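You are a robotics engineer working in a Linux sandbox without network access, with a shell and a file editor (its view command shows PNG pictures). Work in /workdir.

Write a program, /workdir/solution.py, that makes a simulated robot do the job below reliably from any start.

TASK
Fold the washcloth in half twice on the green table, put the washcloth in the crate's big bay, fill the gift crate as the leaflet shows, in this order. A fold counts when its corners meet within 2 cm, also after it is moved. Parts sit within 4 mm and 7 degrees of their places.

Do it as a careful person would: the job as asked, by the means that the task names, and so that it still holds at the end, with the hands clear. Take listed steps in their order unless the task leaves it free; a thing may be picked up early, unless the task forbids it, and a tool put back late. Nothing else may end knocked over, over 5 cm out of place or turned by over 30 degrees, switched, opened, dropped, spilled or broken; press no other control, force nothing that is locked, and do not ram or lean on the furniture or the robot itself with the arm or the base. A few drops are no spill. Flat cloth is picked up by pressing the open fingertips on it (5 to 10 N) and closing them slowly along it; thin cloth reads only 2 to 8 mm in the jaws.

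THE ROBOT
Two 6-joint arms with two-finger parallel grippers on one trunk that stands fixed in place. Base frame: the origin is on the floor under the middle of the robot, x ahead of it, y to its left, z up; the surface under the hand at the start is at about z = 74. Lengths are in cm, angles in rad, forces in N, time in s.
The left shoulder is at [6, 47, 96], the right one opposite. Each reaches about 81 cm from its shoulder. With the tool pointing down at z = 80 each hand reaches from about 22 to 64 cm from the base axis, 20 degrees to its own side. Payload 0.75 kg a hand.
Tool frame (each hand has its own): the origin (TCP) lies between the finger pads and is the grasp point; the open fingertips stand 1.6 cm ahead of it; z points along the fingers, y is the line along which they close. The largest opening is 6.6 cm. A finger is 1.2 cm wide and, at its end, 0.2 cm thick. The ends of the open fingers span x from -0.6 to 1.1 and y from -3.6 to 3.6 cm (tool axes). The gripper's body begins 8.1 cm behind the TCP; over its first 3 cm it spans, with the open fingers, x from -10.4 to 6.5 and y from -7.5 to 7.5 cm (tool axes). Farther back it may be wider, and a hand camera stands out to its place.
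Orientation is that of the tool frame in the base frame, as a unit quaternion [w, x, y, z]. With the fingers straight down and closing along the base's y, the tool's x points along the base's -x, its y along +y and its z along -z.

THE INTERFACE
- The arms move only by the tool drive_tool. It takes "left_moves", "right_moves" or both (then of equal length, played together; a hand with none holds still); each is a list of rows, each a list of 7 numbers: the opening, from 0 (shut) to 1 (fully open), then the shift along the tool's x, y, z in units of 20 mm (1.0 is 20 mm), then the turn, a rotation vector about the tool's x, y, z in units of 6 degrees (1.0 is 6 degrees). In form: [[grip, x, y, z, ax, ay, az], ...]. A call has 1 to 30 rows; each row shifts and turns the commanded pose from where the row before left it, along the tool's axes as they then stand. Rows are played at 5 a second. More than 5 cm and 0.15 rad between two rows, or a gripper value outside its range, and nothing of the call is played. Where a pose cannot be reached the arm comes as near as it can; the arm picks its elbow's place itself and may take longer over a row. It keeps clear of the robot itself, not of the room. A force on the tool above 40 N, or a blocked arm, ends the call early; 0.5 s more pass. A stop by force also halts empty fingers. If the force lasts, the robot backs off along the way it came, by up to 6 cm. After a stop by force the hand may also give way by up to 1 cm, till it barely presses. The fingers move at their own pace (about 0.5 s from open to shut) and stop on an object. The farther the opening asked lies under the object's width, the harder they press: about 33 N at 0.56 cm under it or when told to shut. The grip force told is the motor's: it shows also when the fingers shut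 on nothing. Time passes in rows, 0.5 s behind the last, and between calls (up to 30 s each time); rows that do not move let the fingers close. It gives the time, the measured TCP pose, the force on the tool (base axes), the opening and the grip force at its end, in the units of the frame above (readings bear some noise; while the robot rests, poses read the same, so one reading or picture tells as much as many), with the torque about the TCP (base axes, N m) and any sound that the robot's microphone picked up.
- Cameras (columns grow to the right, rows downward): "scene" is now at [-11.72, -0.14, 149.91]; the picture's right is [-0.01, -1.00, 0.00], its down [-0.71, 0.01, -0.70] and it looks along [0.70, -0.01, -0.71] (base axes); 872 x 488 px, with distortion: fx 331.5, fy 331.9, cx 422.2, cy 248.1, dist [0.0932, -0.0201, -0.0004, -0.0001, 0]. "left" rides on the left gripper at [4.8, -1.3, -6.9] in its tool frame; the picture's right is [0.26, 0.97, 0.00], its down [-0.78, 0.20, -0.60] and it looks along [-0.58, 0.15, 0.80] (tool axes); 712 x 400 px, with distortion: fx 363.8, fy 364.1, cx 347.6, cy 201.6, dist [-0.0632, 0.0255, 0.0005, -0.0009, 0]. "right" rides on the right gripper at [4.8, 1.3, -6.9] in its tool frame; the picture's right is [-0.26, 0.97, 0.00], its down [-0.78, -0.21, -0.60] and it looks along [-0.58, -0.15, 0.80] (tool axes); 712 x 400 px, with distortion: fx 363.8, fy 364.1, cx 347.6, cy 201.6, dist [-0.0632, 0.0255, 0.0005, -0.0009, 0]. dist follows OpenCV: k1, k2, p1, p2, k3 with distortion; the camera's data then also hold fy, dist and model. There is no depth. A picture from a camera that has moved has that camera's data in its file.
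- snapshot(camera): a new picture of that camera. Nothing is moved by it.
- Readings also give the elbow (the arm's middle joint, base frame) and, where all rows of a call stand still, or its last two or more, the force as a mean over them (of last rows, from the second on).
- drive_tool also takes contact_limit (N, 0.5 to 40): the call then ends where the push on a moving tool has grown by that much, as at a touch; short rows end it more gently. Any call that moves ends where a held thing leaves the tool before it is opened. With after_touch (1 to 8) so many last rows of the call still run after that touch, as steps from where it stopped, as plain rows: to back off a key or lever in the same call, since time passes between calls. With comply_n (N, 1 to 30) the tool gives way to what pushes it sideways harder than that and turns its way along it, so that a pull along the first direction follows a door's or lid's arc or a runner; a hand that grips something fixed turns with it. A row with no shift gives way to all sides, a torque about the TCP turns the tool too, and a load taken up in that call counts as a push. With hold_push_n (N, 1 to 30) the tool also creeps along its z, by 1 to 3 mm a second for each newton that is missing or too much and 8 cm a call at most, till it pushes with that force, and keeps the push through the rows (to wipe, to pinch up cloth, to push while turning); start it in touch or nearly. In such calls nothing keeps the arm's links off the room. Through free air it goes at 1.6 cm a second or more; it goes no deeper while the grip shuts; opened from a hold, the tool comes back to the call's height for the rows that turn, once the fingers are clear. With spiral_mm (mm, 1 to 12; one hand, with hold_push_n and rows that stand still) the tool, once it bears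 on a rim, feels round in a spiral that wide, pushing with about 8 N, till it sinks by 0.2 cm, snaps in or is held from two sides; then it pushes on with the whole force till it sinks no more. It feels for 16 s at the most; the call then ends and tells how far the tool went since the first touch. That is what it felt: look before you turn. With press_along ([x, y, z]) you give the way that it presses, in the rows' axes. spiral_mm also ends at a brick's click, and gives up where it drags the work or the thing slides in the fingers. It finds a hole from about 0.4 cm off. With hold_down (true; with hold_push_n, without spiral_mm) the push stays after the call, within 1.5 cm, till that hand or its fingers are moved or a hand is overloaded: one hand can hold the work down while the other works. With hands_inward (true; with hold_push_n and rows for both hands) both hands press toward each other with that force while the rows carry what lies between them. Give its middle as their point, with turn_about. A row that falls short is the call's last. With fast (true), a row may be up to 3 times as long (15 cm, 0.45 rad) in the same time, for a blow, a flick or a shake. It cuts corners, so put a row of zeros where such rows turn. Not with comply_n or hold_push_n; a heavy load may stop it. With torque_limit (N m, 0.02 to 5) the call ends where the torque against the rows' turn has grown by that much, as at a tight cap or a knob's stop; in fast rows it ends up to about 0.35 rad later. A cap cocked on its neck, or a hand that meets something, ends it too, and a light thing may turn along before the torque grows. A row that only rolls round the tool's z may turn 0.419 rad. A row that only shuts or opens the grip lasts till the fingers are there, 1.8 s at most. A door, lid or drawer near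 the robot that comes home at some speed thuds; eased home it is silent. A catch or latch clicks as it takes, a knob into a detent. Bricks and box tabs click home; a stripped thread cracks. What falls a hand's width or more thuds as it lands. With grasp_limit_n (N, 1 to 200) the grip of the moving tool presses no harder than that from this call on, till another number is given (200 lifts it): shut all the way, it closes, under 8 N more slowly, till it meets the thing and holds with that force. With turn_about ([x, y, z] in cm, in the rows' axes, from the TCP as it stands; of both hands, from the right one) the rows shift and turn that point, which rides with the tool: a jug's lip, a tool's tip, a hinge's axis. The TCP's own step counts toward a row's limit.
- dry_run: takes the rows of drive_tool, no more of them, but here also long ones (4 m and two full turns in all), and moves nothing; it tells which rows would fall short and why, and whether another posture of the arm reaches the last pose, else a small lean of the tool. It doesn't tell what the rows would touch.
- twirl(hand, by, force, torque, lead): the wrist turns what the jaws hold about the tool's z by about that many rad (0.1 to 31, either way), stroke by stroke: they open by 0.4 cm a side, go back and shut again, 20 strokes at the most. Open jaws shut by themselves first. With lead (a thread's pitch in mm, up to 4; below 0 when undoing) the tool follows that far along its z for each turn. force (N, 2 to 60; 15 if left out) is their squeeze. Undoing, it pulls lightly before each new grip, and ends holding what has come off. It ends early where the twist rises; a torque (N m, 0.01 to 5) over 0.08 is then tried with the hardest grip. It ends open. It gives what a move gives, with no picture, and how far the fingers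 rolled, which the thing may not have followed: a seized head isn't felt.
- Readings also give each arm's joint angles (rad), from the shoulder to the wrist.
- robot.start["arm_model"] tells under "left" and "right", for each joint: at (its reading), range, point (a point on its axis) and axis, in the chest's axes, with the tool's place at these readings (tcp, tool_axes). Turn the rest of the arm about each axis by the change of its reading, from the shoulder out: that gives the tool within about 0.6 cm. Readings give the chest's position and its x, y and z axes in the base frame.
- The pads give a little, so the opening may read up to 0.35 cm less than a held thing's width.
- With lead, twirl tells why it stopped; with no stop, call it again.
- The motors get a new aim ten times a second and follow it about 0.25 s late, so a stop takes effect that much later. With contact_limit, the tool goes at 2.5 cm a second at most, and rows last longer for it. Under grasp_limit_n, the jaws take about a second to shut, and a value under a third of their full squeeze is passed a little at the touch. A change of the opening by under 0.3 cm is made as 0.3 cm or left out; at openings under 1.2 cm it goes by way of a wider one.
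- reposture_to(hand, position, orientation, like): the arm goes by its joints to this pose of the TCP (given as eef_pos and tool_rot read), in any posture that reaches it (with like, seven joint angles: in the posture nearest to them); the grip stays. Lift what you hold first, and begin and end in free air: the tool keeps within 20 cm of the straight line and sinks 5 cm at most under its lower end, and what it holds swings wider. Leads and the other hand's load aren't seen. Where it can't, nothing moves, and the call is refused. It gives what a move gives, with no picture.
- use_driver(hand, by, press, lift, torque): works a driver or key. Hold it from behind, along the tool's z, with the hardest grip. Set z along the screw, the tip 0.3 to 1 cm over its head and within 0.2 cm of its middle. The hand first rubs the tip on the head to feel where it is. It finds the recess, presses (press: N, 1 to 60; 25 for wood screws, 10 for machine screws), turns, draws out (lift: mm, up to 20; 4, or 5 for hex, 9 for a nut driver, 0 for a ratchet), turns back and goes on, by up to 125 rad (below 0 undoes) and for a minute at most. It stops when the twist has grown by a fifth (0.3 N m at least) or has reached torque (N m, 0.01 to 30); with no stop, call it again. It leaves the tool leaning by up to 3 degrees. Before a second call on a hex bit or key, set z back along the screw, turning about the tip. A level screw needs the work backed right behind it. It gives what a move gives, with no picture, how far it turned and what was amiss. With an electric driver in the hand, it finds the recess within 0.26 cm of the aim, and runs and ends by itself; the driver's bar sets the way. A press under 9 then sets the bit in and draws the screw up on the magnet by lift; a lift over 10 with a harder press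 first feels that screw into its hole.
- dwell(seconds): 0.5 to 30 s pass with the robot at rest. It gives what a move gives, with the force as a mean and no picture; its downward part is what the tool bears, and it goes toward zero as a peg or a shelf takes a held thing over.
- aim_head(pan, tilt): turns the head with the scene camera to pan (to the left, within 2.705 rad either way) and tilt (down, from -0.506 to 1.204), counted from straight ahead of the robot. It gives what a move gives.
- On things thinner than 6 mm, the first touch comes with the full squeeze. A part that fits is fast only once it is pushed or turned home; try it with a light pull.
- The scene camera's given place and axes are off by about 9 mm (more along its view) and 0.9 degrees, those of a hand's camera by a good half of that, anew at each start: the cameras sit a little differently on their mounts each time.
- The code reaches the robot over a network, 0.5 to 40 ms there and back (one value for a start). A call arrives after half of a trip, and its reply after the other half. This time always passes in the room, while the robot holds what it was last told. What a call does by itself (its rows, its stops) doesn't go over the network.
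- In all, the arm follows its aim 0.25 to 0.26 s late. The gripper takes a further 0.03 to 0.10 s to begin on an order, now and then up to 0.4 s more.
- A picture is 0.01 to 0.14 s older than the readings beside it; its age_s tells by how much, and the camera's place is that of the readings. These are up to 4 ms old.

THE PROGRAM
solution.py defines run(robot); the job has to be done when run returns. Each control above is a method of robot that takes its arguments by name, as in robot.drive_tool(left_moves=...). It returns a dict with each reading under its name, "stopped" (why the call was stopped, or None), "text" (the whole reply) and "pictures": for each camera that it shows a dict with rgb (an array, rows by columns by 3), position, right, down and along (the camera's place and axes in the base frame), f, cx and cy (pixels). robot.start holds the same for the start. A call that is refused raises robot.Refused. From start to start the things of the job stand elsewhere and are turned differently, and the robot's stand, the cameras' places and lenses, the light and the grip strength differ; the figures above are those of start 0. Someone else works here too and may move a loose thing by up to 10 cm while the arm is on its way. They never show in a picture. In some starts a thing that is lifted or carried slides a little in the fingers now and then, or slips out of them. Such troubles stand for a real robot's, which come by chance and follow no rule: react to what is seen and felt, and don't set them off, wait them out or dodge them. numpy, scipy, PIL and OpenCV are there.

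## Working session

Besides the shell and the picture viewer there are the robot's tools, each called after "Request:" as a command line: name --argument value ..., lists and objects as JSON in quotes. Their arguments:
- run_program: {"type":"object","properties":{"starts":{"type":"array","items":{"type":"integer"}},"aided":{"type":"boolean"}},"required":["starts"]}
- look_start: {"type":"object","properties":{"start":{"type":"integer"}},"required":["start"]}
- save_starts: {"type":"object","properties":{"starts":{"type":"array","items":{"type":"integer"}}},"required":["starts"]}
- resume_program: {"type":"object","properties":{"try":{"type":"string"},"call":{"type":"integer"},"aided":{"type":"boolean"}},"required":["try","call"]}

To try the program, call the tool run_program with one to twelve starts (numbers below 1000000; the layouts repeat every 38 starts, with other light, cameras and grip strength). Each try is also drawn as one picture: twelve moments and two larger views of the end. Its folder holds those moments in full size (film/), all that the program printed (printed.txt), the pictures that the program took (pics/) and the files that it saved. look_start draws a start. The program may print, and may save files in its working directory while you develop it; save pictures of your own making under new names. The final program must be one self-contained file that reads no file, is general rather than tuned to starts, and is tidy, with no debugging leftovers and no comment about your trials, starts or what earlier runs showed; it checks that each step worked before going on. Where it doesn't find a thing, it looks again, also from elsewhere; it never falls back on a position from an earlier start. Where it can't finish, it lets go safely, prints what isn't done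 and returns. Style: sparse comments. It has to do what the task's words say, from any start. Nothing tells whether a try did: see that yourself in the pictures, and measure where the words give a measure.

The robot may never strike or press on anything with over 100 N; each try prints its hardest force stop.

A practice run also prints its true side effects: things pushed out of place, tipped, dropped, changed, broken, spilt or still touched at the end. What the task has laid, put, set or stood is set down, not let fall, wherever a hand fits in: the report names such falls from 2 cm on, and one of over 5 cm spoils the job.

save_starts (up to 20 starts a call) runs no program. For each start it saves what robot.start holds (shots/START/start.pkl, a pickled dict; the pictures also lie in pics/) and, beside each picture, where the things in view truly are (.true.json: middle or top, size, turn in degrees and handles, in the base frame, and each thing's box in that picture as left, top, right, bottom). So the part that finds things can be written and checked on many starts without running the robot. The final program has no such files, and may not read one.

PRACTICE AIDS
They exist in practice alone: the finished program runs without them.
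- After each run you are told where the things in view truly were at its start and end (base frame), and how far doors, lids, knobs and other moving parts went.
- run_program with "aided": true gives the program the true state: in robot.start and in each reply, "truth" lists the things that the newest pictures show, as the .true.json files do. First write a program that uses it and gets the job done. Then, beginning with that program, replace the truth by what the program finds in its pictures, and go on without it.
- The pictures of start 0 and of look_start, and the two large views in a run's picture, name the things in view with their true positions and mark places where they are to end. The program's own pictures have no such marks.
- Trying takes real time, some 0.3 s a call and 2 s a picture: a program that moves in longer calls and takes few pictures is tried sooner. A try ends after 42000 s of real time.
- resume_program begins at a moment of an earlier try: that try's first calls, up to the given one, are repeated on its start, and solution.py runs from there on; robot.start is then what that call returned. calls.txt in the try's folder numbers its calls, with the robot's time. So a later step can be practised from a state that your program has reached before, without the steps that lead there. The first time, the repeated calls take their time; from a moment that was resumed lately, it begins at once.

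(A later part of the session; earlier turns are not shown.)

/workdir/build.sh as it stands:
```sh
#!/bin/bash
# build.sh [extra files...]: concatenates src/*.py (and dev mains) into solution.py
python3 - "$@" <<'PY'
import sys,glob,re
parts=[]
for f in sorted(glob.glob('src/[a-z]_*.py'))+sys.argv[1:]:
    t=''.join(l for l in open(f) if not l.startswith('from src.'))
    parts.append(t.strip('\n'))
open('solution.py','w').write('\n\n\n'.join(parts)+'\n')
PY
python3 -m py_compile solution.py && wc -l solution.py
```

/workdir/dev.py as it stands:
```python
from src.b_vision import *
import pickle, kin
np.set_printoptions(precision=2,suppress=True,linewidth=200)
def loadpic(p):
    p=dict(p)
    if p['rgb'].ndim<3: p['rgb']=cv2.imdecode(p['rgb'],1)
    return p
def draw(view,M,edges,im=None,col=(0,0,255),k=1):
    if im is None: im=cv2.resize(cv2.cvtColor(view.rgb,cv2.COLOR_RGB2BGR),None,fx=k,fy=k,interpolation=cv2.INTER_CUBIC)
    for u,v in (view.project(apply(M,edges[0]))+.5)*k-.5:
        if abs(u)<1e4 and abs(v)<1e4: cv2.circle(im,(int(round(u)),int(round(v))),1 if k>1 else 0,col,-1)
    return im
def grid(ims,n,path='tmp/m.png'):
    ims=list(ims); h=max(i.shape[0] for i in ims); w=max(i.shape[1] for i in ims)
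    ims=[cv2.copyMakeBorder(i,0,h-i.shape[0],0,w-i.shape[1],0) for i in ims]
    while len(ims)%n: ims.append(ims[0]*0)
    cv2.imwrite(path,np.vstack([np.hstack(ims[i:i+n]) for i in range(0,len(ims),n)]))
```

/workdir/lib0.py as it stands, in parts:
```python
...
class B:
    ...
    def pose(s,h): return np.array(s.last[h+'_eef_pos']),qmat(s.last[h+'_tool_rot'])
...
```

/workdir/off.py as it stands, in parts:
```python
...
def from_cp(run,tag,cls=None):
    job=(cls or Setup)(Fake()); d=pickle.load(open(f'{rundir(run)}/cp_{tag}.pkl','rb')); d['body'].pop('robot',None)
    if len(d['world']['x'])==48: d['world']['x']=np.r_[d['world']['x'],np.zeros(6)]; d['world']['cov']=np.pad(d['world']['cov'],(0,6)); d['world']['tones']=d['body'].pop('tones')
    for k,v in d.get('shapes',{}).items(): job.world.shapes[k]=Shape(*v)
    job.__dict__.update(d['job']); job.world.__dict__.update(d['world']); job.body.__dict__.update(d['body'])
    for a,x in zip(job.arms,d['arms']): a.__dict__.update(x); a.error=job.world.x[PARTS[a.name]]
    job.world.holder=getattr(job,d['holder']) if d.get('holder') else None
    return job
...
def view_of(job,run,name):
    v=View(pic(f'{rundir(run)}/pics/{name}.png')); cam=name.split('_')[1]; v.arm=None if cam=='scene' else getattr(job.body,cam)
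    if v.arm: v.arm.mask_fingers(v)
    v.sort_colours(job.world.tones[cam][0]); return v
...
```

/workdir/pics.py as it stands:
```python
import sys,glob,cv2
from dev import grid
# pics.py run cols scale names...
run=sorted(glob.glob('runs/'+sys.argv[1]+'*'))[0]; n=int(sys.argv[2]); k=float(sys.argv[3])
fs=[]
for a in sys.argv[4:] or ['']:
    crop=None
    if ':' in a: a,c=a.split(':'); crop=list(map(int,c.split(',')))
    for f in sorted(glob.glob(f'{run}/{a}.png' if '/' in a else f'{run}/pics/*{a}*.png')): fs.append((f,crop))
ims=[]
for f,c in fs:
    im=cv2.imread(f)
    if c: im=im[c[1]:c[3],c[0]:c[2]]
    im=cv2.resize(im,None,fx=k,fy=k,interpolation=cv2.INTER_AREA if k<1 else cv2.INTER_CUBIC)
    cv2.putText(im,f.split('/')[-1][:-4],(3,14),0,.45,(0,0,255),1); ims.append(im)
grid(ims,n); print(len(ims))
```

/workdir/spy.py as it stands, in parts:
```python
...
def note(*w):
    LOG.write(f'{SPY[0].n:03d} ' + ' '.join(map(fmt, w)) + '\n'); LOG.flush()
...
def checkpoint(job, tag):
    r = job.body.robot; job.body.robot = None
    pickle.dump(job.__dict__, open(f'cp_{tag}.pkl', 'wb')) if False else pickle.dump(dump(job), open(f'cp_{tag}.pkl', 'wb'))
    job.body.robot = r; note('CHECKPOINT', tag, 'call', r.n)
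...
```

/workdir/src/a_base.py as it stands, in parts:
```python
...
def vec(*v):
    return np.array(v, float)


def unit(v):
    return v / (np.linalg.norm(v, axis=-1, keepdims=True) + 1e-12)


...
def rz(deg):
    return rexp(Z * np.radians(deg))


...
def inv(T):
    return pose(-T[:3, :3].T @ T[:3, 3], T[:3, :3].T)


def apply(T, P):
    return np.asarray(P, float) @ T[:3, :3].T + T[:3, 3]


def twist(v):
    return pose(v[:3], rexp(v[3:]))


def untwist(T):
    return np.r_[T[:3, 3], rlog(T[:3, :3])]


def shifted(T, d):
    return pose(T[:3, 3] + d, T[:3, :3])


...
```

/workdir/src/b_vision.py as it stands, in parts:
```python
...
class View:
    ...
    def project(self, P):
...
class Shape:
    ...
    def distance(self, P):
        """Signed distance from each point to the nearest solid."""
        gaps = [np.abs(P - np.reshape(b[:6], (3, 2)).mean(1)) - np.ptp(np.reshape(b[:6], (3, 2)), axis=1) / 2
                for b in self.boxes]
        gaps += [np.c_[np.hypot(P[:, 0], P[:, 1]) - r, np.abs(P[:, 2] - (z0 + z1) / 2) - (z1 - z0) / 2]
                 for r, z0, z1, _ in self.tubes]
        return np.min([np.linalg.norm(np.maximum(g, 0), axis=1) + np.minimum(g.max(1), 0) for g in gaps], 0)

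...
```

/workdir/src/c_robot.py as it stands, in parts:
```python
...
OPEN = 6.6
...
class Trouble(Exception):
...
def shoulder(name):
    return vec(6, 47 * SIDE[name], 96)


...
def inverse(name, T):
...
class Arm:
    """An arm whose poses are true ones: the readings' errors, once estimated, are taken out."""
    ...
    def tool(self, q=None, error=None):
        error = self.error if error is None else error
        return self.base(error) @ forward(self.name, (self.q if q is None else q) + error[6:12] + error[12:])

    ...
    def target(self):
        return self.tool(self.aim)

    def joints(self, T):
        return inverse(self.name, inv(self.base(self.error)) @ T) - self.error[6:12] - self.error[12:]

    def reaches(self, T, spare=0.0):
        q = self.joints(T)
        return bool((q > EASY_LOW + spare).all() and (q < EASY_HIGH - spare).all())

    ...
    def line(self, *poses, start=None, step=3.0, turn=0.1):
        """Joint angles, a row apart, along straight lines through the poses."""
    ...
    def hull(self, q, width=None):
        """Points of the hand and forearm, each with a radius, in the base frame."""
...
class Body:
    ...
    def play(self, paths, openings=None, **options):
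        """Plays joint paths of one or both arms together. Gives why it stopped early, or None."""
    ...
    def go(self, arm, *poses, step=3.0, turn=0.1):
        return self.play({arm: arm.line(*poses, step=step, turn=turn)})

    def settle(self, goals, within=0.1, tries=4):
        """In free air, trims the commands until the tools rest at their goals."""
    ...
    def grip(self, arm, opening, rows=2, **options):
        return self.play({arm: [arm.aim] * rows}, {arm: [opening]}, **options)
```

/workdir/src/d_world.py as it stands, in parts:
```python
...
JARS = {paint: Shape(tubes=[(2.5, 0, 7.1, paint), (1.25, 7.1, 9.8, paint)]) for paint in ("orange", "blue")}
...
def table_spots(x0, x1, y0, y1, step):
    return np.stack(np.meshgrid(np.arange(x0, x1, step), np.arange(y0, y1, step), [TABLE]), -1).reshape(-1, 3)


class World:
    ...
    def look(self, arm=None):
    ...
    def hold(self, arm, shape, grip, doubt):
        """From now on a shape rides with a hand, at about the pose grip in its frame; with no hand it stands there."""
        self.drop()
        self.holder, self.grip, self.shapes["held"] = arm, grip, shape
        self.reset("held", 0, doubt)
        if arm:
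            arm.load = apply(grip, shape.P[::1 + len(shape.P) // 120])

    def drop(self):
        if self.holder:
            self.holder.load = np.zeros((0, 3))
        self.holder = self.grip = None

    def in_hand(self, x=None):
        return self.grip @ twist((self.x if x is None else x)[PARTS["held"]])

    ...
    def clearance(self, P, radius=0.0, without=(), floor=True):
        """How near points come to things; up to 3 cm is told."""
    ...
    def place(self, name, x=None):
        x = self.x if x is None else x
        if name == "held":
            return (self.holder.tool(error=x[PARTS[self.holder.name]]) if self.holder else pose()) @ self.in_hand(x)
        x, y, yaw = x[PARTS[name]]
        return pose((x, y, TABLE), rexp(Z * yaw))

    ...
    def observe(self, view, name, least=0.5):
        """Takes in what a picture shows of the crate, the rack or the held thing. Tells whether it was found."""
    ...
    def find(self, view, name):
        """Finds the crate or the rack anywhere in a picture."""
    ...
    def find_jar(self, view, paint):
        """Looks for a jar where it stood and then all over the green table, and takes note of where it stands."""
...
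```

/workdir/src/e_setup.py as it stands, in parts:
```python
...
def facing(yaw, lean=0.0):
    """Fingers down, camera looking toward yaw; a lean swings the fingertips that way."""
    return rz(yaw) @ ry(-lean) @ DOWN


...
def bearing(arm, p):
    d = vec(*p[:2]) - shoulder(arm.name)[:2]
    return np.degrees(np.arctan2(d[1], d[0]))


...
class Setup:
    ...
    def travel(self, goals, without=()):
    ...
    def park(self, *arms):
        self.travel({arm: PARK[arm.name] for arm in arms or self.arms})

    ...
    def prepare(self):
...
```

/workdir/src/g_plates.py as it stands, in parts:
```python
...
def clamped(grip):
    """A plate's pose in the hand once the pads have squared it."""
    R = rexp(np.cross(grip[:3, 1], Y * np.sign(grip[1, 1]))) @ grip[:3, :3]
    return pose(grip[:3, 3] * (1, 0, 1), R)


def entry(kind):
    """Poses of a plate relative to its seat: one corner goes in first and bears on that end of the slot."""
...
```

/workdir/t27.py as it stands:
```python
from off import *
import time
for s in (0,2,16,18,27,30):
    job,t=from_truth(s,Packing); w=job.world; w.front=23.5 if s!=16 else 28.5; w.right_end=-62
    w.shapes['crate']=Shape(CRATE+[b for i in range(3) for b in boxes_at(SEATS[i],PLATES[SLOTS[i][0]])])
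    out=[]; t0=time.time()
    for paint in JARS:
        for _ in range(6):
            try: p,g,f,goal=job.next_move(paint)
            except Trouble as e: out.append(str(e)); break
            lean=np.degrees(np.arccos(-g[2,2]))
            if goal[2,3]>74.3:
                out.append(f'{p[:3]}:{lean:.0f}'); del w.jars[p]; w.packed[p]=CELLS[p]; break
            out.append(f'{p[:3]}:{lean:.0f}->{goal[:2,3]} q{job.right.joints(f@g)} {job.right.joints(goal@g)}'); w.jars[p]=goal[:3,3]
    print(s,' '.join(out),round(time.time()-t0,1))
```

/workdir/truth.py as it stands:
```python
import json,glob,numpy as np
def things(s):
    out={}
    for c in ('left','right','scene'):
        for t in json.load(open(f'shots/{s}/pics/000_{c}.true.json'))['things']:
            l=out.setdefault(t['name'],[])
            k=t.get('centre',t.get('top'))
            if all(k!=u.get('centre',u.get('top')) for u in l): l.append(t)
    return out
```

```bash
cd /workdir; cat > src/h_jars.py <<'E'
from src.g_plates import *


# The jars and bottles

CELLS = {paint: vec(x, y, 0.6) for paint, (x, y) in zip(JARS, product((6.5, 0, -6.5), (-6.84, -13.36)))}
STANDING = (0.6, 0.6, 0.03, 1e-3, 1e-3, 1e-3)
GRASPED = (0.25, 0.05, 0.3, 0.01, 0.04, 1e-3)
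AJAR = 6.0


def jar_grasps(paint):
    """Poses of the hand in a jar's frame, from upright to leaning; the last hold by the fingertips, to reach far."""
    top = JARS[paint].tubes[0][2]
    return [pose(Z * (top - drop), facing(0, lean)) @ pose((-0.2, 0, -depth)) for leans, drop, depth in
            ((range(0, 43, 6), 1.3 if top > 7 else 1.0, 0.5), (range(45, 64, 3), 1.0, 0.8)) for lean in leans]


def jar_way(T):
    return T, T @ pose(-2 * Z), T @ pose(-7 * Z), shifted(T, 2 * Z), shifted(T, 5.5 * Z)


class Packing(Fitting):
    def roomiest(self, frames, grasp, width, without, spare):
        """Of a jar's frames, each with a cost, the one that leaves the hand most room; and that room."""
        arm, best = self.right, (-9.0, -9.0, None)
        for cost, frame in sorted(frames, key=lambda entry: entry[0]):
            poses = jar_way(frame @ grasp)
            if 1.5 - cost > best[0] and all(arm.reaches(T, spare) for T in poses):
                room = min(1.5, *(self.room(arm, arm.joints(T), width, without, False) for T in poses))
                if room - cost > best[0]:
                    best = room - cost, room, frame
        return best[1:]

    def at_spot(self, spot, grasp, without, spare):
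        frames = [(0.004 * abs(turn), pose(spot, rz(bearing(self.right, spot) + turn))) for turn in range(-90, 91, 15)]
        return self.roomiest(frames, grasp, OPEN, without, spare)

    def at_cell(self, paint, grasp):
        """The fingers have room toward a cell's corners."""
        frames = [(0.002 * abs(turn), self.world.place("crate") @ pose(CELLS[paint], rz(turn)))
                  for turn in (45, -45, 135, -135)]
        return self.roomiest(frames, grasp, AJAR, (paint,), 0.1)

    def takes(self, paint, spot, without=()):
        for grasp in jar_grasps(paint):
            room, frame = self.at_spot(spot, grasp, (paint, *without), 0.03 if grasp[2, 2] < -0.72 else -0.05)
            if room > 0.6:
                yield grasp, frame

    def into_cell(self, paint, spot):
        for grasp, frame in self.takes(paint, spot):
            room, goal = self.at_cell(paint, grasp)
            if room > 0.05:
                return paint, grasp, frame, goal
        return None

    def aside(self, paint, keep_clear=np.zeros((0, 3))):
        """A move to the nearest free spot from which the jar can go into its cell."""
        world, here = self.world, self.world.jars[paint]
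        grasp, frame = next(self.takes(paint, here), (None, None))
        if grasp is None:
            return None
        spots = table_spots(world.front + 6, 68, world.right_end + 6, 5, 3)
        spots = spots[np.linalg.norm((spots - shoulder("right"))[:, :2], axis=1) < 62]
        for spot in spots[np.argsort(np.linalg.norm(spots - here, axis=1))]:
            if JARS[paint].distance(keep_clear - spot).min(initial=9) > 3 and world.clearance(
                    spot + Z * [[2], [6]], 2.6, (paint,), False) > 2.5:
                room, goal = self.at_spot(spot, grasp, (paint,), 0.1)
                if room > 1 and self.into_cell(paint, spot):
                    return paint, grasp, frame, goal
        return None

    def clearing(self, paint, others, keep_clear=np.zeros((0, 3))):
        """A move of one of the jars that keep the hand from this one."""
        arm, jars = self.right, self.world.jars
        others = [other for other in others if other != paint]
        grasp, frame = next(self.takes(paint, jars[paint], others), (None, None))
        if grasp is None or not others:
            return None
        hand = np.vstack([arm.hull(arm.joints(T), OPEN)[0] for T in jar_way(frame @ grasp)])
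        other = min(others, key=lambda other: JARS[other].distance(hand - jars[other]).min())
        keep_clear = np.vstack([keep_clear, hand])
        return self.aside(other, keep_clear) or self.clearing(other, others, keep_clear)

    def next_move(self, paint):
        move = self.into_cell(paint, self.world.jars[paint]) or self.aside(paint) or self.clearing(paint, self.world.jars)
        if move is None:
            raise Trouble(f"the {paint} jar is out of reach")
        return move

    def holds_jar(self, paint):
        return abs(self.right.width - 2 * JARS[paint].tubes[0][0] + 0.15) < 0.45

    def let_jar_go(self, opening):
        arm = self.right
        away = arm.line(arm.target() @ pose(-3.5 * Z), arm.target() @ pose(-7 * Z), step=1.8)
        self.body.play({arm: [arm.aim] * 3 + away}, {arm: [opening] * 6 + [OPEN]})

    def grab_jar(self, paint, grasp, opening):
        """Closes the hand on the jar that stands before it. Tells whether it holds."""
        body, world, arm = self.body, self.world, self.right
        T, arm.opening = world.place("held") @ grasp, opening
        body.go(arm, T @ pose(-3.3 * Z), step=1.5)
        body.settle({arm: T @ pose(-3.3 * Z)}, 0.2, 2)
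        stopped = body.go(arm, T, step=0.8)
        body.note("at jar", stopped, untwist(inv(T) @ arm.tool()), arm.force)
        if not stopped and np.linalg.norm((T - arm.tool())[:3, 3]) < 0.9:
            body.settle({arm: T}, 0.3, 1)
            body.grip(arm, 0, 2)
        body.note("jar grip", untwist(inv(T) @ arm.tool()), arm.width)
        if not self.holds_jar(paint):
            self.let_jar_go(opening)
            return False
        world.hold(arm, JARS[paint], clamped(inv(arm.tool()) @ world.place("held")), GRASPED)
        return True

    def stand_jar(self, paint, goal, opening):
        """Brings the held jar just over its goal, sets it down and lets go."""
        body, world, arm = self.body, self.world, self.right
        T = goal @ inv(world.in_hand())
        stopped = body.play({arm: arm.line(shifted(T, 0.5 * Z), step=0.5)}, contact_limit=18)
        body.note("low", stopped, untwist(inv(T) @ arm.tool()), arm.force)
        if arm.tool()[2, 3] > T[2, 3] + 2:
            return False
        body.settle({arm: shifted(T, 0.5 * Z)}, 0.12, 3)
        stopped = body.play({arm: arm.line(shifted(T, -0.15 * Z), step=0.25)}, contact_limit=18)
        body.note("down", stopped, untwist(inv(T) @ arm.tool()), arm.force, self.truth())
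        world.hold(None, JARS[paint], goal, STANDING)
        self.let_jar_go(opening)
        return True

    def move_jar(self, paint, grasp, frame, goal):
        body, world, arm = self.body, self.world, self.right
        seat, arm.opening = inv(world.place("crate")) @ goal, OPEN
        self.travel({arm: frame @ grasp @ pose(-7 * Z)})
        del world.jars[paint]
        world.hold(None, JARS[paint], frame, STANDING)
        if not world.observe(world.look(arm), "held") or not self.grab_jar(paint, grasp, OPEN):
            world.jars[paint] = frame[:3, 3]
            return
        body.go(arm, shifted(arm.target(), 1.5 * Z), shifted(arm.target(), 5 * Z), step=1.2)
        body.note("lifted", arm.width, self.truth())
        in_crate = seat[2, 3] > 0.3
        self.travel({arm: shifted(goal @ inv(world.in_hand()), (6.5 if in_crate else 3) * Z)})
        if not self.holds_jar(paint):
            raise Trouble(f"the {paint} jar has slipped out")
        view = world.look(arm)
        world.observe(view, "held", 0.4)
        if not in_crate:
            world.jars[paint] = goal[:3, 3]
            self.stand_jar(paint, goal, OPEN)
            return
        world.observe(view, "crate", 0.4)
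        above = world.place("crate") @ shifted(seat, 5.3 * Z) @ inv(world.in_hand())
        body.go(arm, above, step=0.6)
        body.settle({arm: above}, 0.15, 2)
        body.note("hover", self.truth())
        if not self.stand_jar(paint, world.place("crate") @ seat, AJAR):
            raise Trouble(f"the {paint} jar does not go into its cell")
        for _ in range(3):
            view = world.look(arm)
            world.observe(view, "crate", 0.4)
            world.observe(view, "held", 0.4)
            world.packed[paint] = (inv(world.place("crate")) @ world.place("held"))[:3, 3]
            miss = (world.packed[paint] - CELLS[paint])[:2]
            body.note("placed", miss, self.truth())
            if np.linalg.norm(miss) < 0.27:
                return
            del world.packed[paint]
            if self.grab_jar(paint, grasp, AJAR):
                self.stand_jar(paint, world.place("crate") @ seat, AJAR)
        world.packed[paint] = CELLS[paint]

    def survey(self):
        world = self.world
        world.drop()
        self.park()
        view = world.look()
        if not world.observe(view, "crate", 0.4) and not world.find(view, "crate"):
            raise Trouble("the crate was not found")
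        return [paint for paint in JARS if paint not in world.packed and not world.find_jar(view, paint)]

    def pack_jar(self, paint):
        for _ in range(8):
            if paint in self.survey():
                raise Trouble(f"the {paint} jar was not found")
            self.move_jar(*self.next_move(paint))
            if paint in self.world.packed:
                return
        raise Trouble(f"the {paint} jar could not be picked up")
E
python3 t27.py
cat > kit.py <<'E'
KIND={'long':'long divider','short':'short divider','card':'gift card'}
def truth_of(job):
    """held thing relative to the crate: truth minus estimate"""
    tr=job.body.robot.truth; w=job.world
    if not tr or w.grip is None: return ''
    if job.fresh: w.look()
    S=w.shapes['held']; P=inv(w.place('crate'))@w.place('held'); e=apply(P,S.middle)
    b=tr["crate's big bay"][0]; R=rz(b['yaw']+90); c=np.array(b['top'])-R@(0,6.7,.6)
    t=min((t for n in (*KIND.values(),*NAMES) for t in tr.get(n,[])),key=lambda t:np.linalg.norm(t['centre']-c-e))
    return 'true',(t['centre']-c)@R,'est',e,'yaw',t['yaw'],round(float(np.degrees(np.arctan2(P[1,0],P[0,0]))),1),'tilt',t.get('tilt'),round(float(np.degrees(np.arccos(min(1,P[2,2])))),1),'crate',c[:2]
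NAMES=('bath oil bottle','bath foam bottle','bath salt jar','body scrub jar','body butter jar','clay mask jar')
Setup.truth=truth_of; Setup.fresh=True
E
cat > m24.py <<'E'
@guarded
def run(robot):
    job=Packing(robot); job.prepare(); checkpoint(job,'ready')
    for paint in JARS:
        job.pack_jar(paint); checkpoint(job,paint)
    job.survey()
E
./build.sh spy.py kit.py m24.py
```

```text
0 ora:30 blu:0 pin:0 gre:48 whi:0 bla:0 0.3
2 ora:0 blu:0 pin:45 gre:0 whi:0 bla:18 0.3
16 ora:45 blu:30 pin:24 gre:6 whi:6 bla:0 0.3
18 ora:0 blu:12 pin:0 gre:57->[ 65.5 -41. ] q[ 0.16  1.19  0.72 -0.83  0.39  0.98] [-0.09  0.76  1.62  1.72  0.59 -2.2 ] gre:6 whi:0 bla:6 0.5
27 ora:6 blu:42 pin:0 gre:45 whi:6 bla:12 0.3
30 ora:0 blu:0 pin:0 gre:45 whi:12 bla:42->[ 62.5 -23. ] q[ 0.33  1.07  0.85  0.    0.49 -0.  ] [ 0.54  0.81  1.39 -0.95  0.53  1.41] bla:12 0.5
1711 solution.py
```

Request:
run_program --starts '[0]' --aided true

```text
start 0: the program ran to its end; ended at 225 s after 200 calls; force stops 0; side effects: none; picture: runs/036_start0/film.png
truly, at the start (base frame, cm): washcloth middle [48.6, 6.9, 74.4], its own corners [[33.4, 21.1, 74.3], [34.1, -8.1, 74.3], [63.3, -7.2, 74.4], [63.1, 21.8, 74.3]], 98% lying open; green table top [65.5, -3.0, 74.0], turned -90.0 degrees; crate's big bay top [38.3, -23.3, 74.6], turned -90.0 degrees; long divider middle [42.2, 31.2, 76.5], turned -108.0 degrees; short divider middle [38.9, 35.6, 76.5], turned -108.0 degrees; short divider middle [34.6, 37.0, 76.5], turned -108.0 degrees; gift card middle [33.6, 26.4, 77.2], turned -108.0 degrees; bath oil bottle middle [68.2, -17.7, 78.9], turned -158.0 degrees; bath foam bottle middle [60.2, -37.6, 78.9], turned 52.0 degrees; bath salt jar middle [54.5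, -25.8, 77.7], turned -105.0 degrees; body scrub jar middle [79.8, -38.2, 77.7], turned 30.0 degrees; body butter jar middle [56.4, -52.3, 77.2], turned 41.0 degrees; clay mask jar middle [55.2, -18.2, 77.2], turned -180.0 degrees; lane divider middle [61.0, -80.5, 76.9], turned -90.0 degrees; lane divider middle [61.0, -85.5, 76.9], turned -90.0 degrees; divider rack middle [37.9, 32.6, 74.7], turned -108.0 degrees
truly, at the end (base frame, cm): washcloth middle [48.6, 6.9, 74.4], its own corners [[33.4, 21.1, 74.3], [34.1, -8.1, 74.3], [63.3, -7.2, 74.4], [63.1, 21.8, 74.3]], 98% lying open; green table top [65.5, -3.0, 74.0], turned -90.0 degrees; crate's big bay top [38.3, -23.3, 74.6], turned -90.0 degrees; long divider middle [42.2, 31.2, 76.5], turned -108.0 degrees; short divider middle [38.9, 35.6, 76.5], turned -108.0 degrees; short divider middle [34.6, 37.0, 76.5], turned -108.0 degrees; gift card middle [33.6, 26.4, 77.2], turned -108.0 degrees; bath oil bottle middle [44.8, -36.7, 79.5], turned 131.0 degrees; bath foam bottle middle [45.0, -43.3, 79.5], turned -3.0 degrees; bath salt jar middle [38.2, -36.9, 78.3], turned -101.0 degrees; body scrub jar middle [38.1, -43.5, 78.3], turned 67.0 degrees; body butter jar middle [32.0, -36.9, 77.8], turned 3.0 degrees; clay mask jar middle [31.8, -43.3, 77.8], turned 104.0 degrees; divider rack middle [37.9, 32.6, 74.7], turned -108.0 degrees; gift crate middle [38.0, -30.0, 76.6], turned -90.0 degrees
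```

```bash
cd /workdir; grep -v -e ' jar [a-z]* \[' -e ' fit ' runs/036*/log.txt | cut -c1-190 | tail -n +12; ls runs/036*/pics | grep right.png | tr '\n' ' '
```

```text
024 observe held right 0.59 [ 0.15  0.1  -0.15  0.   -0.   -0.  ]
028 at jar None [ 0.33 -0.09  0.1   0.01  0.01 -0.  ] [-8.2 -5.1  0.8]
032 lifted 4.68 (true [29.3 12.6  8.9] est [29.61 12.41  8.84] yaw -159.00 25.20 tilt 1 1.30 crate [ 38.3 -30. ])
034 observe held right 0.32 [-0.1  -0.04  0.1   0.   -0.   -0.  ]
034 observe crate right 1.00 [-0.17  0.16 -0.    0.    0.    0.01]
038 hover (true [ 6.3 -6.5 10.9] est [ 6.45 -6.9  10.91] yaw 131.00 -45.20 tilt 1 0.60 crate [ 38.3 -30. ])
039 low None [-0.39  0.22 -0.65 -0.   -0.01  0.  ] [1.  0.6 0.9]
044 down None [-0.06  0.03 -0.07 -0.01  0.   -0.  ] [0.9 0.4 0.4] (true [ 6.2 -6.4  5.6] est [ 6.54 -6.83  5.59] yaw 131.00 -44.60 tilt 0 0.50 crate [ 38.3 -30. ])
046 observe crate right 1.00 [-0.03 -0.11  0.01 -0.    0.   -0.01]
046 observe held right 0.57 [-0.43  0.08  0.06  0.   -0.    0.  ]
047 placed [-0.17  0.34] (true [ 6.2 -6.4  5.5] est [ 6.33 -6.5   5.51] yaw 131.00 -44.90 tilt 0 0.00 crate [ 38.3 -30. ])
050 at jar None [ 0.09 -0.03  0.02  0.    0.   -0.  ] [-2.2 -1.   1.1]
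052 low None [-0.03 -0.12 -0.03  0.01  0.01 -0.  ] [-0.2 -0.1 -5.6]
057 down None [-0.07  0.02 -0.03 -0.01  0.    0.  ] [-0.2  0.6 -0.1] (true [ 6.5 -6.8  5.5] est [ 6.55 -6.85  5.56] yaw 131.00 -44.80 tilt 1 0.40 crate [ 38.3 -30. ])
059 observe crate right 0.99 [ 0.03 -0.07  0.01 -0.   -0.   -0.  ]
059 observe held right 0.57 [ 0.    0.07  0.06  0.   -0.    0.  ]
060 placed [0.08 0.03] (true [ 6.5 -6.7  5.5] est [ 6.58 -6.82  5.51] yaw 131.00 -45.00 tilt 0 0.00 crate [ 38.3 -30. ])
060 CHECKPOINT orange call 60
062 observe crate None 0.99 [ 0.01  0.02  0.    0.   -0.    0.  ]
064 observe held right 0.73 [ 0.21  0.02  0.01  0.   -0.    0.  ]
068 at jar None [-0.1  -0.1  -0.05 -0.    0.    0.  ] [ 1.6 -0.1  1.3]
071 lifted 4.52 (true [21.6 -7.6  9. ] est [21.85 -7.79  8.99] yaw 52.00 9.50 tilt 1 1.30 crate [ 38.3 -30. ])
073 observe held right 0.29 [-0.15 -0.02 -0.13  0.01  0.01 -0.  ]
073 observe crate right 0.96 [ 0.21 -0.05 -0.04 -0.   -0.   -0.  ]
077 hover (true [  6.3 -13.2  10.8] est [  6.48 -13.36  10.86] yaw -3.00 -45.00 tilt 1 0.10 crate [ 38.3 -30. ])
078 low None [ 0.02  0.14 -0.85 -0.01 -0.01  0.  ] [ 1.  -0.3 -0.4]
083 down None [-0.3   0.1  -0.04 -0.   -0.01  0.01] [0.1 0.2 3.9] (true [  6.6 -13.3   5.5] est [  6.81 -13.51   5.54] yaw -3.00 -45.60 tilt 1 0.60 crate [ 38.3 -30. ])
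085 observe crate right 0.91 [ 0.06 -0.06 -0.05 -0.   -0.    0.  ]
085 observe held right 0.61 [ 0.11  0.14  0.18  0.    0.   -0.  ]
086 placed [ 0.23 -0.04] (true [  6.7 -13.3   5.5] est [  6.73 -13.4    5.52] yaw -3.00 -45.00 tilt 0 0.00 crate [ 38.3 -30. ])
086 CHECKPOINT blue call 86
088 observe crate None 0.98 [ 0.01  0.01  0.    0.   -0.    0.  ]
090 observe held right 0.94 [ 0.23 -0.08 -0.21  0.    0.    0.  ]
094 at jar None [ 0.14 -0.12 -0.55  0.   -0.01  0.  ] [1.4 0.6 0.7]
098 lifted 5.04 (true [16.   4.6  8.1] est [16.33  4.58  8.12] yaw -106.00 38.30 tilt 1 0.60 crate [ 38.3 -30. ])
100 observe held right 0.59 [ 0.23 -0.03 -0.03  0.   -0.03 -0.  ]
100 observe crate right 0.94 [ 0.03 -0.07 -0.28 -0.    0.    0.  ]
102 hover (true [-0.3 -7.   9.7] est [-0.04 -6.78  9.61] yaw -99.00 44.90 tilt 1 0.20 crate [ 38.3 -30. ])
103 low None [-0.1   0.08 -0.3  -0.   -0.   -0.  ] [ 0.3  0.2 -0.1]
108 down None [-0.24 -0.06 -0.05 -0.   -0.01  0.  ] [0.2 0.9 0.7] (true [-0.1 -6.9  4.4] est [ 0.23 -6.69  4.34] yaw -99.00 44.80 tilt 1 0.60 crate [ 38.3 -30. ])
110 observe crate right 0.89 [ 0.1   0.03  0.1   0.   -0.   -0.  ]
110 observe held right 0.71 [-0.18  0.03 -0.07 -0.    0.   -0.  ]
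111 placed [-0.17 -0.11] (true [-0.2 -6.9  4.3] est [-0.17 -6.95  4.29] yaw -99.00 45.00 tilt 0 0.00 crate [ 38.3 -30. ])
111 CHECKPOINT pink call 111
113 observe crate None 0.98 [0.   0.01 0.   0.   0.   0.  ]
115 observe held right 0.90 [ 0.62 -0.07 -0.02 -0.   -0.    0.  ]
119 at jar None [ 0.14  0.25  0.17  0.   -0.   -0.  ] [-10.5  -1.4   1.2]
123 lifted 5.12 (true [41.4 -8.   7.8] est [41.79 -8.15  7.83] yaw 30.00 7.00 tilt 1 0.60 crate [ 38.3 -30. ])
125 observe held right 0.65 [-0.15 -0.    0.18 -0.   -0.01 -0.  ]
125 observe crate right 0.74 [ 0.12 -0.01  0.1   0.   -0.   -0.  ]
129 hover (true [  0.  -13.5   9.6] est [  0.05 -13.4    9.61] yaw 68.00 45.20 tilt 1 0.10 crate [ 38.3 -30. ])
130 low None [-0.34 -0.19 -0.32  0.01 -0.   -0.  ] [ 0.2  0.1 -0.5]
135 down None [-0.03 -0.   -0.1   0.01  0.    0.  ] [-0.3 -1.1  0.4] (true [ -0.1 -13.5   4.3] est [ -0.03 -13.4    4.4 ] yaw 68.00 44.60 tilt 1 0.10 crate [ 38.3 -30. ])
137 observe crate right 0.91 [ 0.15  0.06  0.13  0.   -0.   -0.  ]
137 observe held right 0.63 [-0.16  0.08 -0.02  0.    0.   -0.  ]
138 placed [-0.18 -0.06] (true [ -0.2 -13.5   4.3] est [ -0.18 -13.42   4.3 ] yaw 68.00 45.00 tilt 0 0.00 crate [ 38.3 -30. ])
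138 CHECKPOINT green call 138
140 observe crate None 0.98 [ 0.    0.01  0.    0.   -0.    0.  ]
142 observe held right 1.00 [ 0.41  0.03 -0.24  0.    0.    0.  ]
146 at jar None [-0.21 -0.02 -0.18  0.   -0.   -0.  ] [ 1.9 -0.4  1.2]
150 lifted 5.10 (true [ 17.8 -22.1   7.6] est [ 18.22 -22.16   7.56] yaw 41.00 -6.00 tilt 1 1.10 crate [ 38.3 -30. ])
152 observe held right 0.67 [-0.22 -0.01  0.27 -0.   -0.02 -0.  ]
152 observe crate right 0.69 [ 0.09 -0.03  0.    0.   -0.   -0.  ]
156 hover (true [-6.5 -6.8  9.1] est [-6.46 -6.87  9.04] yaw 2.00 -44.80 tilt 1 0.20 crate [ 38.3 -30. ])
157 low None [ 0.05  0.08 -0.46 -0.01 -0.   -0.  ] [1.  0.  0.1]
161 down None [-0.07  0.19 -0.01 -0.01 -0.   -0.01] [0.  2.2 3.8] (true [-6.4 -6.7  3.9] est [-6.31 -6.75  3.81] yaw 3.00 -44.30 tilt 1 0.30 crate [ 38.3 -30. ])
163 observe crate right 1.00 [ 0.02 -0.05 -0.03 -0.   -0.    0.  ]
163 observe held right 0.93 [-0.09  0.25 -0.05 -0.   -0.    0.  ]
164 placed [0.11 0.26] (true [-6.4 -6.6  3.8] est [-6.39 -6.58  3.79] yaw 3.00 -45.00 tilt 0 0.00 crate [ 38.3 -30. ])
167 at jar None [ 0.01  0.06 -0.03 -0.   -0.01 -0.  ] [ 0.3 -0.7  5.6]
169 low None [ 0.12 -0.05 -0.39  0.01 -0.   -0.  ] [ 3.7  0.9 -3.1]
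172 down None [-0.12  0.08 -0.03 -0.01 -0.   -0.  ] [ 0.5 -0.3  4.6] (true [-6.3 -6.9  3.8] est [-6.34 -6.85  3.83] yaw 3.00 -45.00 tilt 1 0.50 crate [ 38.3 -30. ])
174 observe crate right 0.98 [-0.02 -0.01  0.15 -0.   -0.   -0.  ]
174 observe held right 1.00 [ 0.13  0.09 -0.02  0.    0.    0.  ]
175 placed [ 0.17 -0.03] (true [-6.3 -6.9  3.8] est [-6.33 -6.87  3.8 ] yaw 3.00 -45.00 tilt 0 0.00 crate [ 38.3 -30. ])
175 CHECKPOINT white call 175
177 observe crate None 0.97 [ 0.01  0.    0.    0.   -0.    0.  ]
179 observe held right 0.74 [ 0.35  0.04 -0.19  0.    0.    0.  ]
182 at jar None [-0.04 -0.25 -0.27  0.   -0.01  0.  ] [1.4 0.9 2. ]
186 lifted 5.04 (true [16.7 12.1  7.5] est [16.94 12.07  7.52] yaw 179.00 30.30 tilt 1 0.80 crate [ 38.3 -30. ])
188 observe held right 0.76 [-0.08 -0.04  0.16 -0.    0.02 -0.  ]
188 observe crate right 0.87 [ 0. -0. -0. -0. -0.  0.]
192 hover (true [ -6.7 -13.3   9.1] est [ -6.7  -13.35   8.98] yaw 104.00 -45.10 tilt 1 0.40 crate [ 38.3 -30. ])
193 low None [-0.03  0.05 -0.51 -0.    0.    0.  ] [ 1.5 -0.1  0.2]
195 down None [-0.08  0.04  0.08 -0.    0.   -0.  ] [-0.4 -0.5  8.6] (true [ -6.5 -13.3   3.8] est [ -6.41 -13.37   3.73] yaw 104.00 -44.80 tilt 0 0.20 crate [ 38.3 -30. ])
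197 observe crate right 0.95 [ 0.01  0.05 -0.01  0.    0.   -0.  ]
197 observe held right 0.32 [ 0.08  0.07 -0.01 -0.   -0.    0.  ]
198 placed [ 0. -0.] (true [ -6.5 -13.3   3.8] est [ -6.5  -13.36   3.8 ] yaw 104.00 -45.00 tilt 0 0.00 crate [ 38.3 -30. ])
198 CHECKPOINT black call 198
200 observe crate None 0.97 [-0.    0.01  0.    0.   -0.    0.  ]
000_right.png 007_right.png 011_right.png 015_right.png 019_right.png 029_right.png 041_right.png 055_right.png 069_right.png 074_right.png 084_right.png 098_right.png 103_right.png 114_right.png 124_right.png 129_right.png 140_right.png 152_right.png 157_right.png 168_right.png 179_right.png 190_right.png 195_right.png 205_right.png 214_right.png 
```

```bash
cd /workdir; python3 pics.py 036 3 0.62 029_right 041_right 055_right 074_right 084_right 098_right 103_right 114_right 124_right 129_right 140_right 152_right 195_right 205_right 214_right
```

```text
15
```

View /workdir/tmp/m.png

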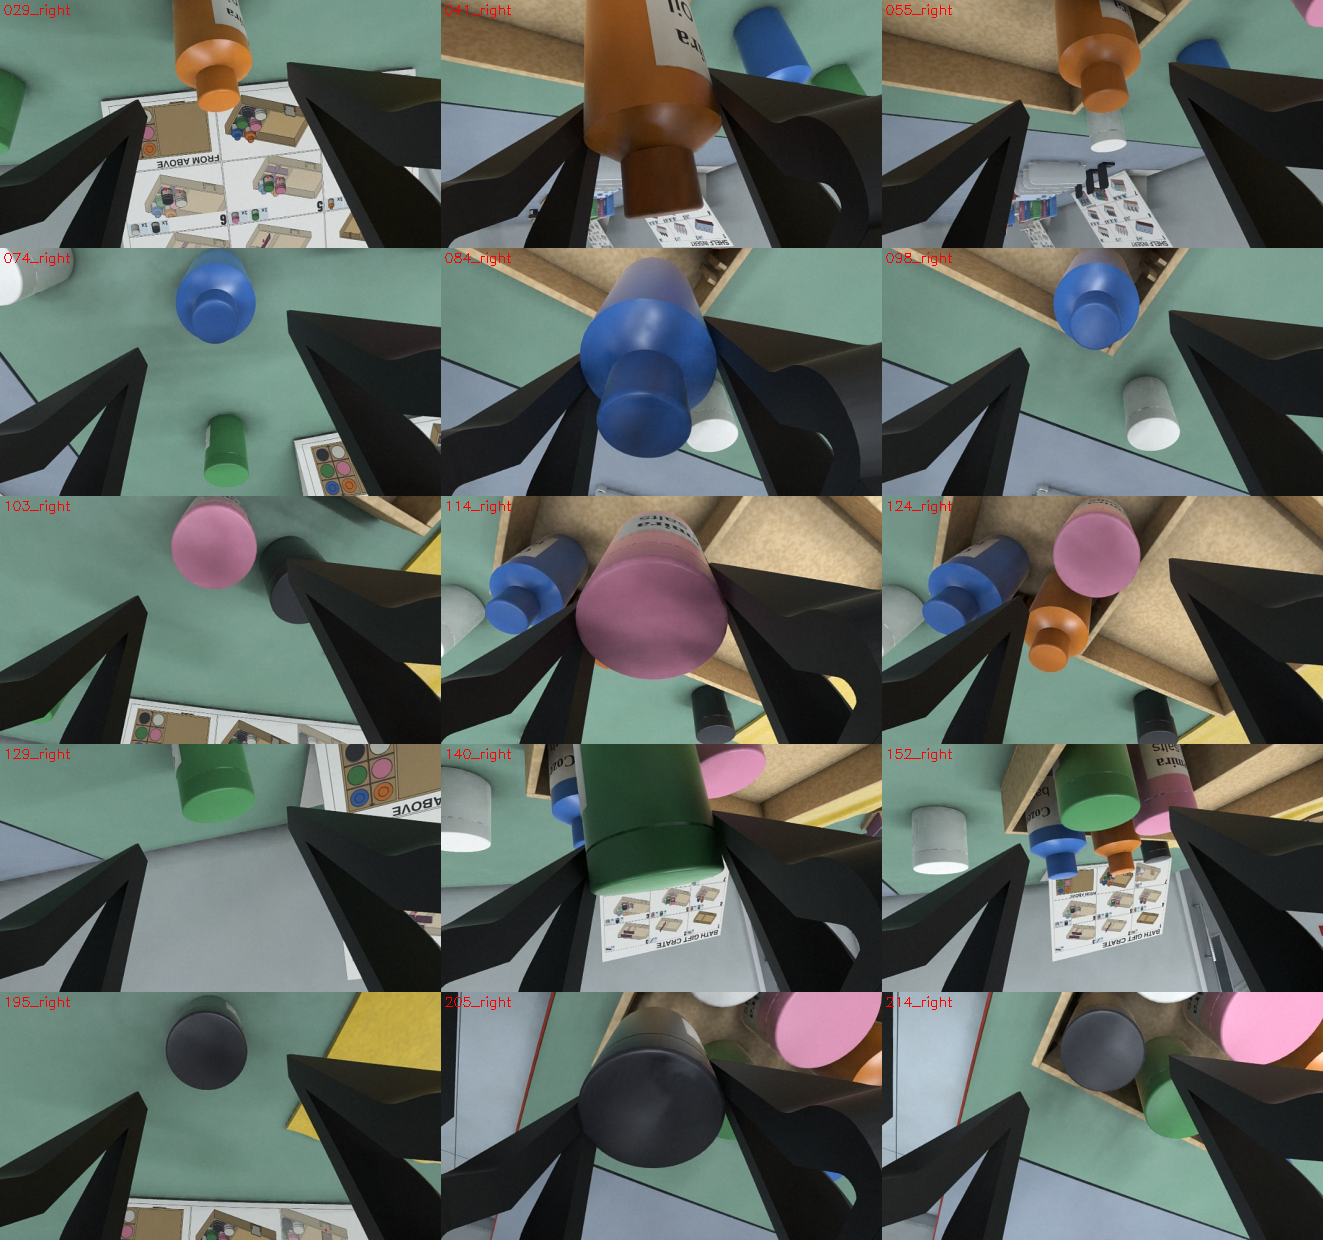

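```bash
cd /workdir
python3 - <<'E'
from off import *
for s in (0,1,2,16):
    t=things(s)
    print([(k,t[n][0]['size']) for k,n in NAMES.items()])
E
cat > t30.py <<'E'
from off import *
job=from_cp('036','blue',Packing); w=job.world
from scipy.optimize import least_squares
ims=[]
for name,paint,off in (('074_right','blue',0),('084_right','blue',1),('098_right','blue',0),('029_right','orange',0),('041_right','orange',1),('055_right','orange',0)):
    im=cv2.imread(f'runs/036_start0/pics/{name}.png')[:380,200:500]
    ims.append(cv2.resize(im,None,fx=1.4,fy=1.4,interpolation=cv2.INTER_CUBIC))
from dev import grid; grid(ims,3)
E
python3 t30.py
```

```text
[('orange', [5.0, 5.0, 9.8]), ('blue', [5.0, 5.0, 9.8]), ('pink', [5.2, 5.2, 7.4]), ('green', [5.2, 5.2, 7.4]), ('white', [5.2, 5.2, 6.4]), ('black', [5.2, 5.2, 6.4])]
[('orange', [5.0, 5.0, 9.8]), ('blue', [5.0, 5.0, 9.8]), ('pink', [5.2, 5.2, 7.4]), ('green', [5.2, 5.2, 7.4]), ('white', [5.2, 5.2, 6.4]), ('black', [5.2, 5.2, 6.4])]
[('orange', [5.0, 5.0, 9.8]), ('blue', [5.0, 5.0, 9.8]), ('pink', [5.2, 5.2, 7.4]), ('green', [5.2, 5.2, 7.4]), ('white', [5.2, 5.2, 6.4]), ('black', [5.2, 5.2, 6.4])]
[('orange', [5.0, 5.0, 9.8]), ('blue', [5.0, 5.0, 9.8]), ('pink', [5.2, 5.2, 7.4]), ('green', [5.2, 5.2, 7.4]), ('white', [5.2, 5.2, 6.4]), ('black', [5.2, 5.2, 6.4])]
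```

View /workdir/tmp/m.png

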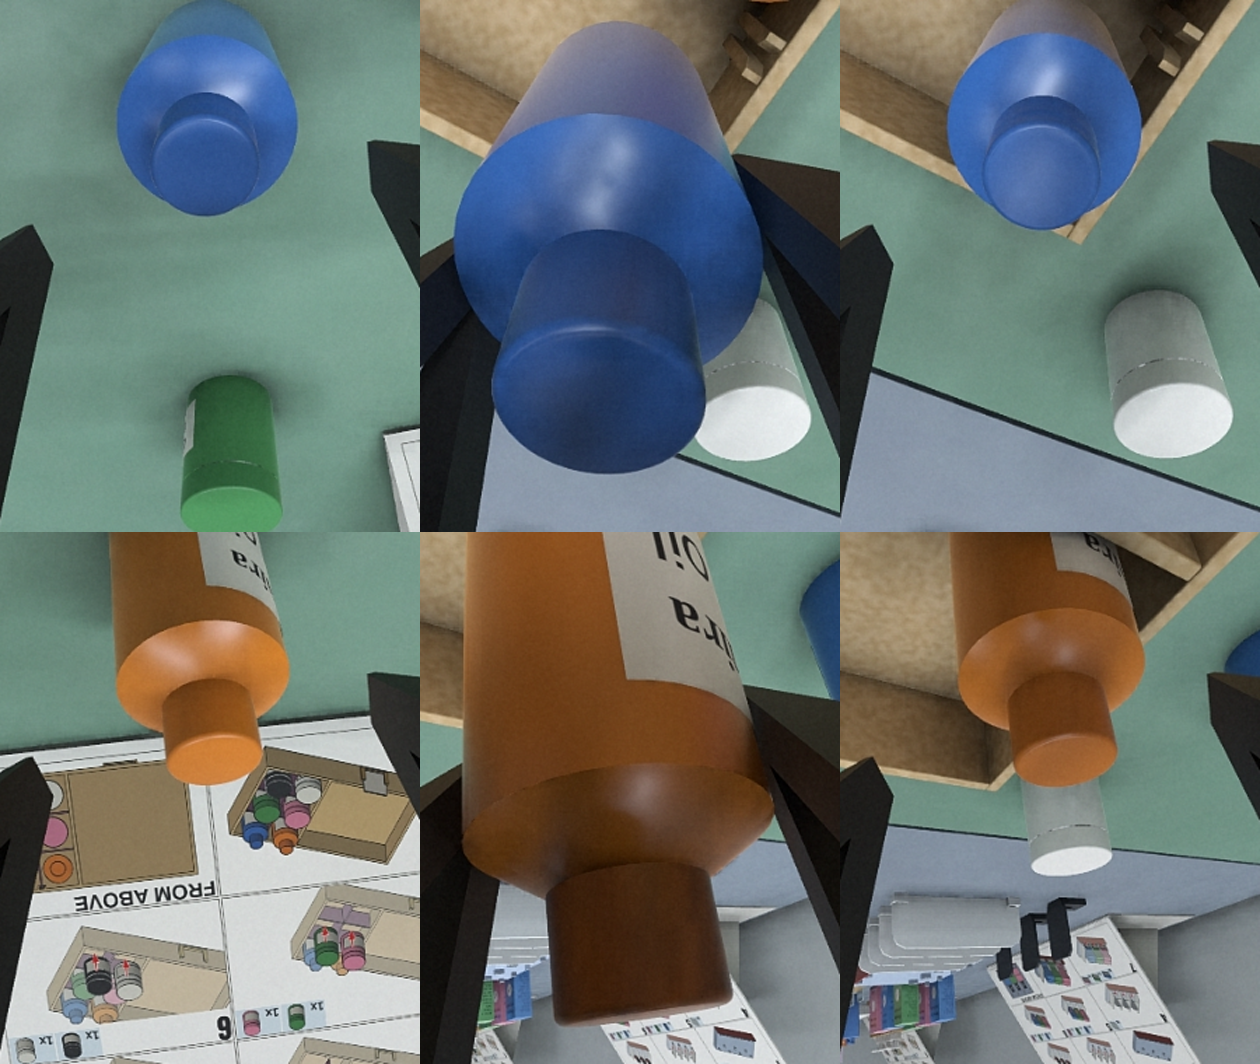

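```bash
cd /workdir; cat > t30.py <<'E'
from off import *
import src.b_vision as bv
job=from_cp('036','blue',Packing); w=job.world; arm=job.right
from scipy.optimize import least_squares
def camera(v):
    T=v.told@inv(Arm('right').mount); q=inverse('right',T); return arm.tool(q)@arm.mount
def circle(r,z): a=np.linspace(0,2*np.pi,200); return np.c_[r*np.cos(a),r*np.sin(a),0*a+z]
# hand-picked outline points (in the 1.4x crops): shoulder rim, cap foot, cap top, foot
pts={'084_right':dict(sh=[(600,114),(530,131),(480,172),(456,240),(470,310),(680,135),(740,195),(762,265),(745,335)],cf=[(600,229),(545,248),(660,248)],ct=[(600,473),(520,440),(493,385),(680,450),(705,405)],ft=[(615,21),(570,33),(660,36)],o=(420,0),p=(44.6,-43.2,80.5)),
 '029_right':dict(sh=[(205,620),(150,637),(116,686),(135,718),(260,628),(289,666),(270,704)],cf=[(205,679),(170,694),(245,686)],ct=[(212,785),(175,775),(250,773)],ft=[],o=(0,532),p=(68.2,-17.7,74)),
 '041_right':dict(sh=[(640,763),(540,785),(480,820),(463,850),(490,876),(720,767),(765,788),(772,810)],cf=[(640,863),(560,877),(710,868)],ct=[],ft=[],o=(420,532),p=(44.6,-36.5,80.5)),
 '074_right':dict(sh=[(207,34),(140,65),(117,122),(140,180),(275,62),(297,122),(275,180)],cf=[(207,92),(172,106),(245,108)],ct=[(206,215),(165,195),(153,165),(248,195),(259,165)],ft=[],o=(0,0),p=(60.2,-37.6,74))}
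V={n:view_of(job,'036',n) for n in pts}; M0={n:inv(camera(V[n]))@pose(pts[n]['p']) for n in pts}
def res(x):
    h1,r2,h2,r3,h3=x[:5]; out=[]
    for i,(n,d) in enumerate(pts.items()):
        t=x[5+6*i:11+6*i]; M=M0[n]@pose(7*Z)@twist(t)@pose(-7*Z); out+=list(t/vec(1,1,.3 if d['p'][2]<75 else 1,.015,.015,.01))
        for k,(r,z) in dict(sh=(2.5,h1),cf=(r2,h2),ct=(r2-.04,9.76),ft=(2.5,0)).items():
            uv=V[n].project(apply(M,circle(r,z)))
            for p in d[k]:
                p=(vec(*p)-d['o']+.5)/1.4-.5+(200,0); j=np.argmin(np.linalg.norm(uv[:-1]-p,axis=1)); tt=unit(uv[j+1]-uv[j]); out.append((p-uv[j])@(-tt[1],tt[0])/1.5)
    return np.array(out)
r=least_squares(res,np.r_[7.1,1.25,8,1.2,9.8,np.zeros(24)],loss='soft_l1'); print(r.x[:3],np.sqrt(np.mean(r.fun**2))); print(r.x[5:].reshape(-1,6))
E
python3 t30.py
```

```text
[7.05 1.28 7.86] 1.0284442638729483
[[ 0.1  -0.42  0.55  0.    0.01 -0.  ]
 [ 0.45 -0.18 -0.22 -0.01  0.   -0.  ]
 [ 0.22 -0.43  0.53 -0.01  0.01  0.  ]
 [ 0.17 -0.37 -0.13 -0.   -0.   -0.  ]]
```

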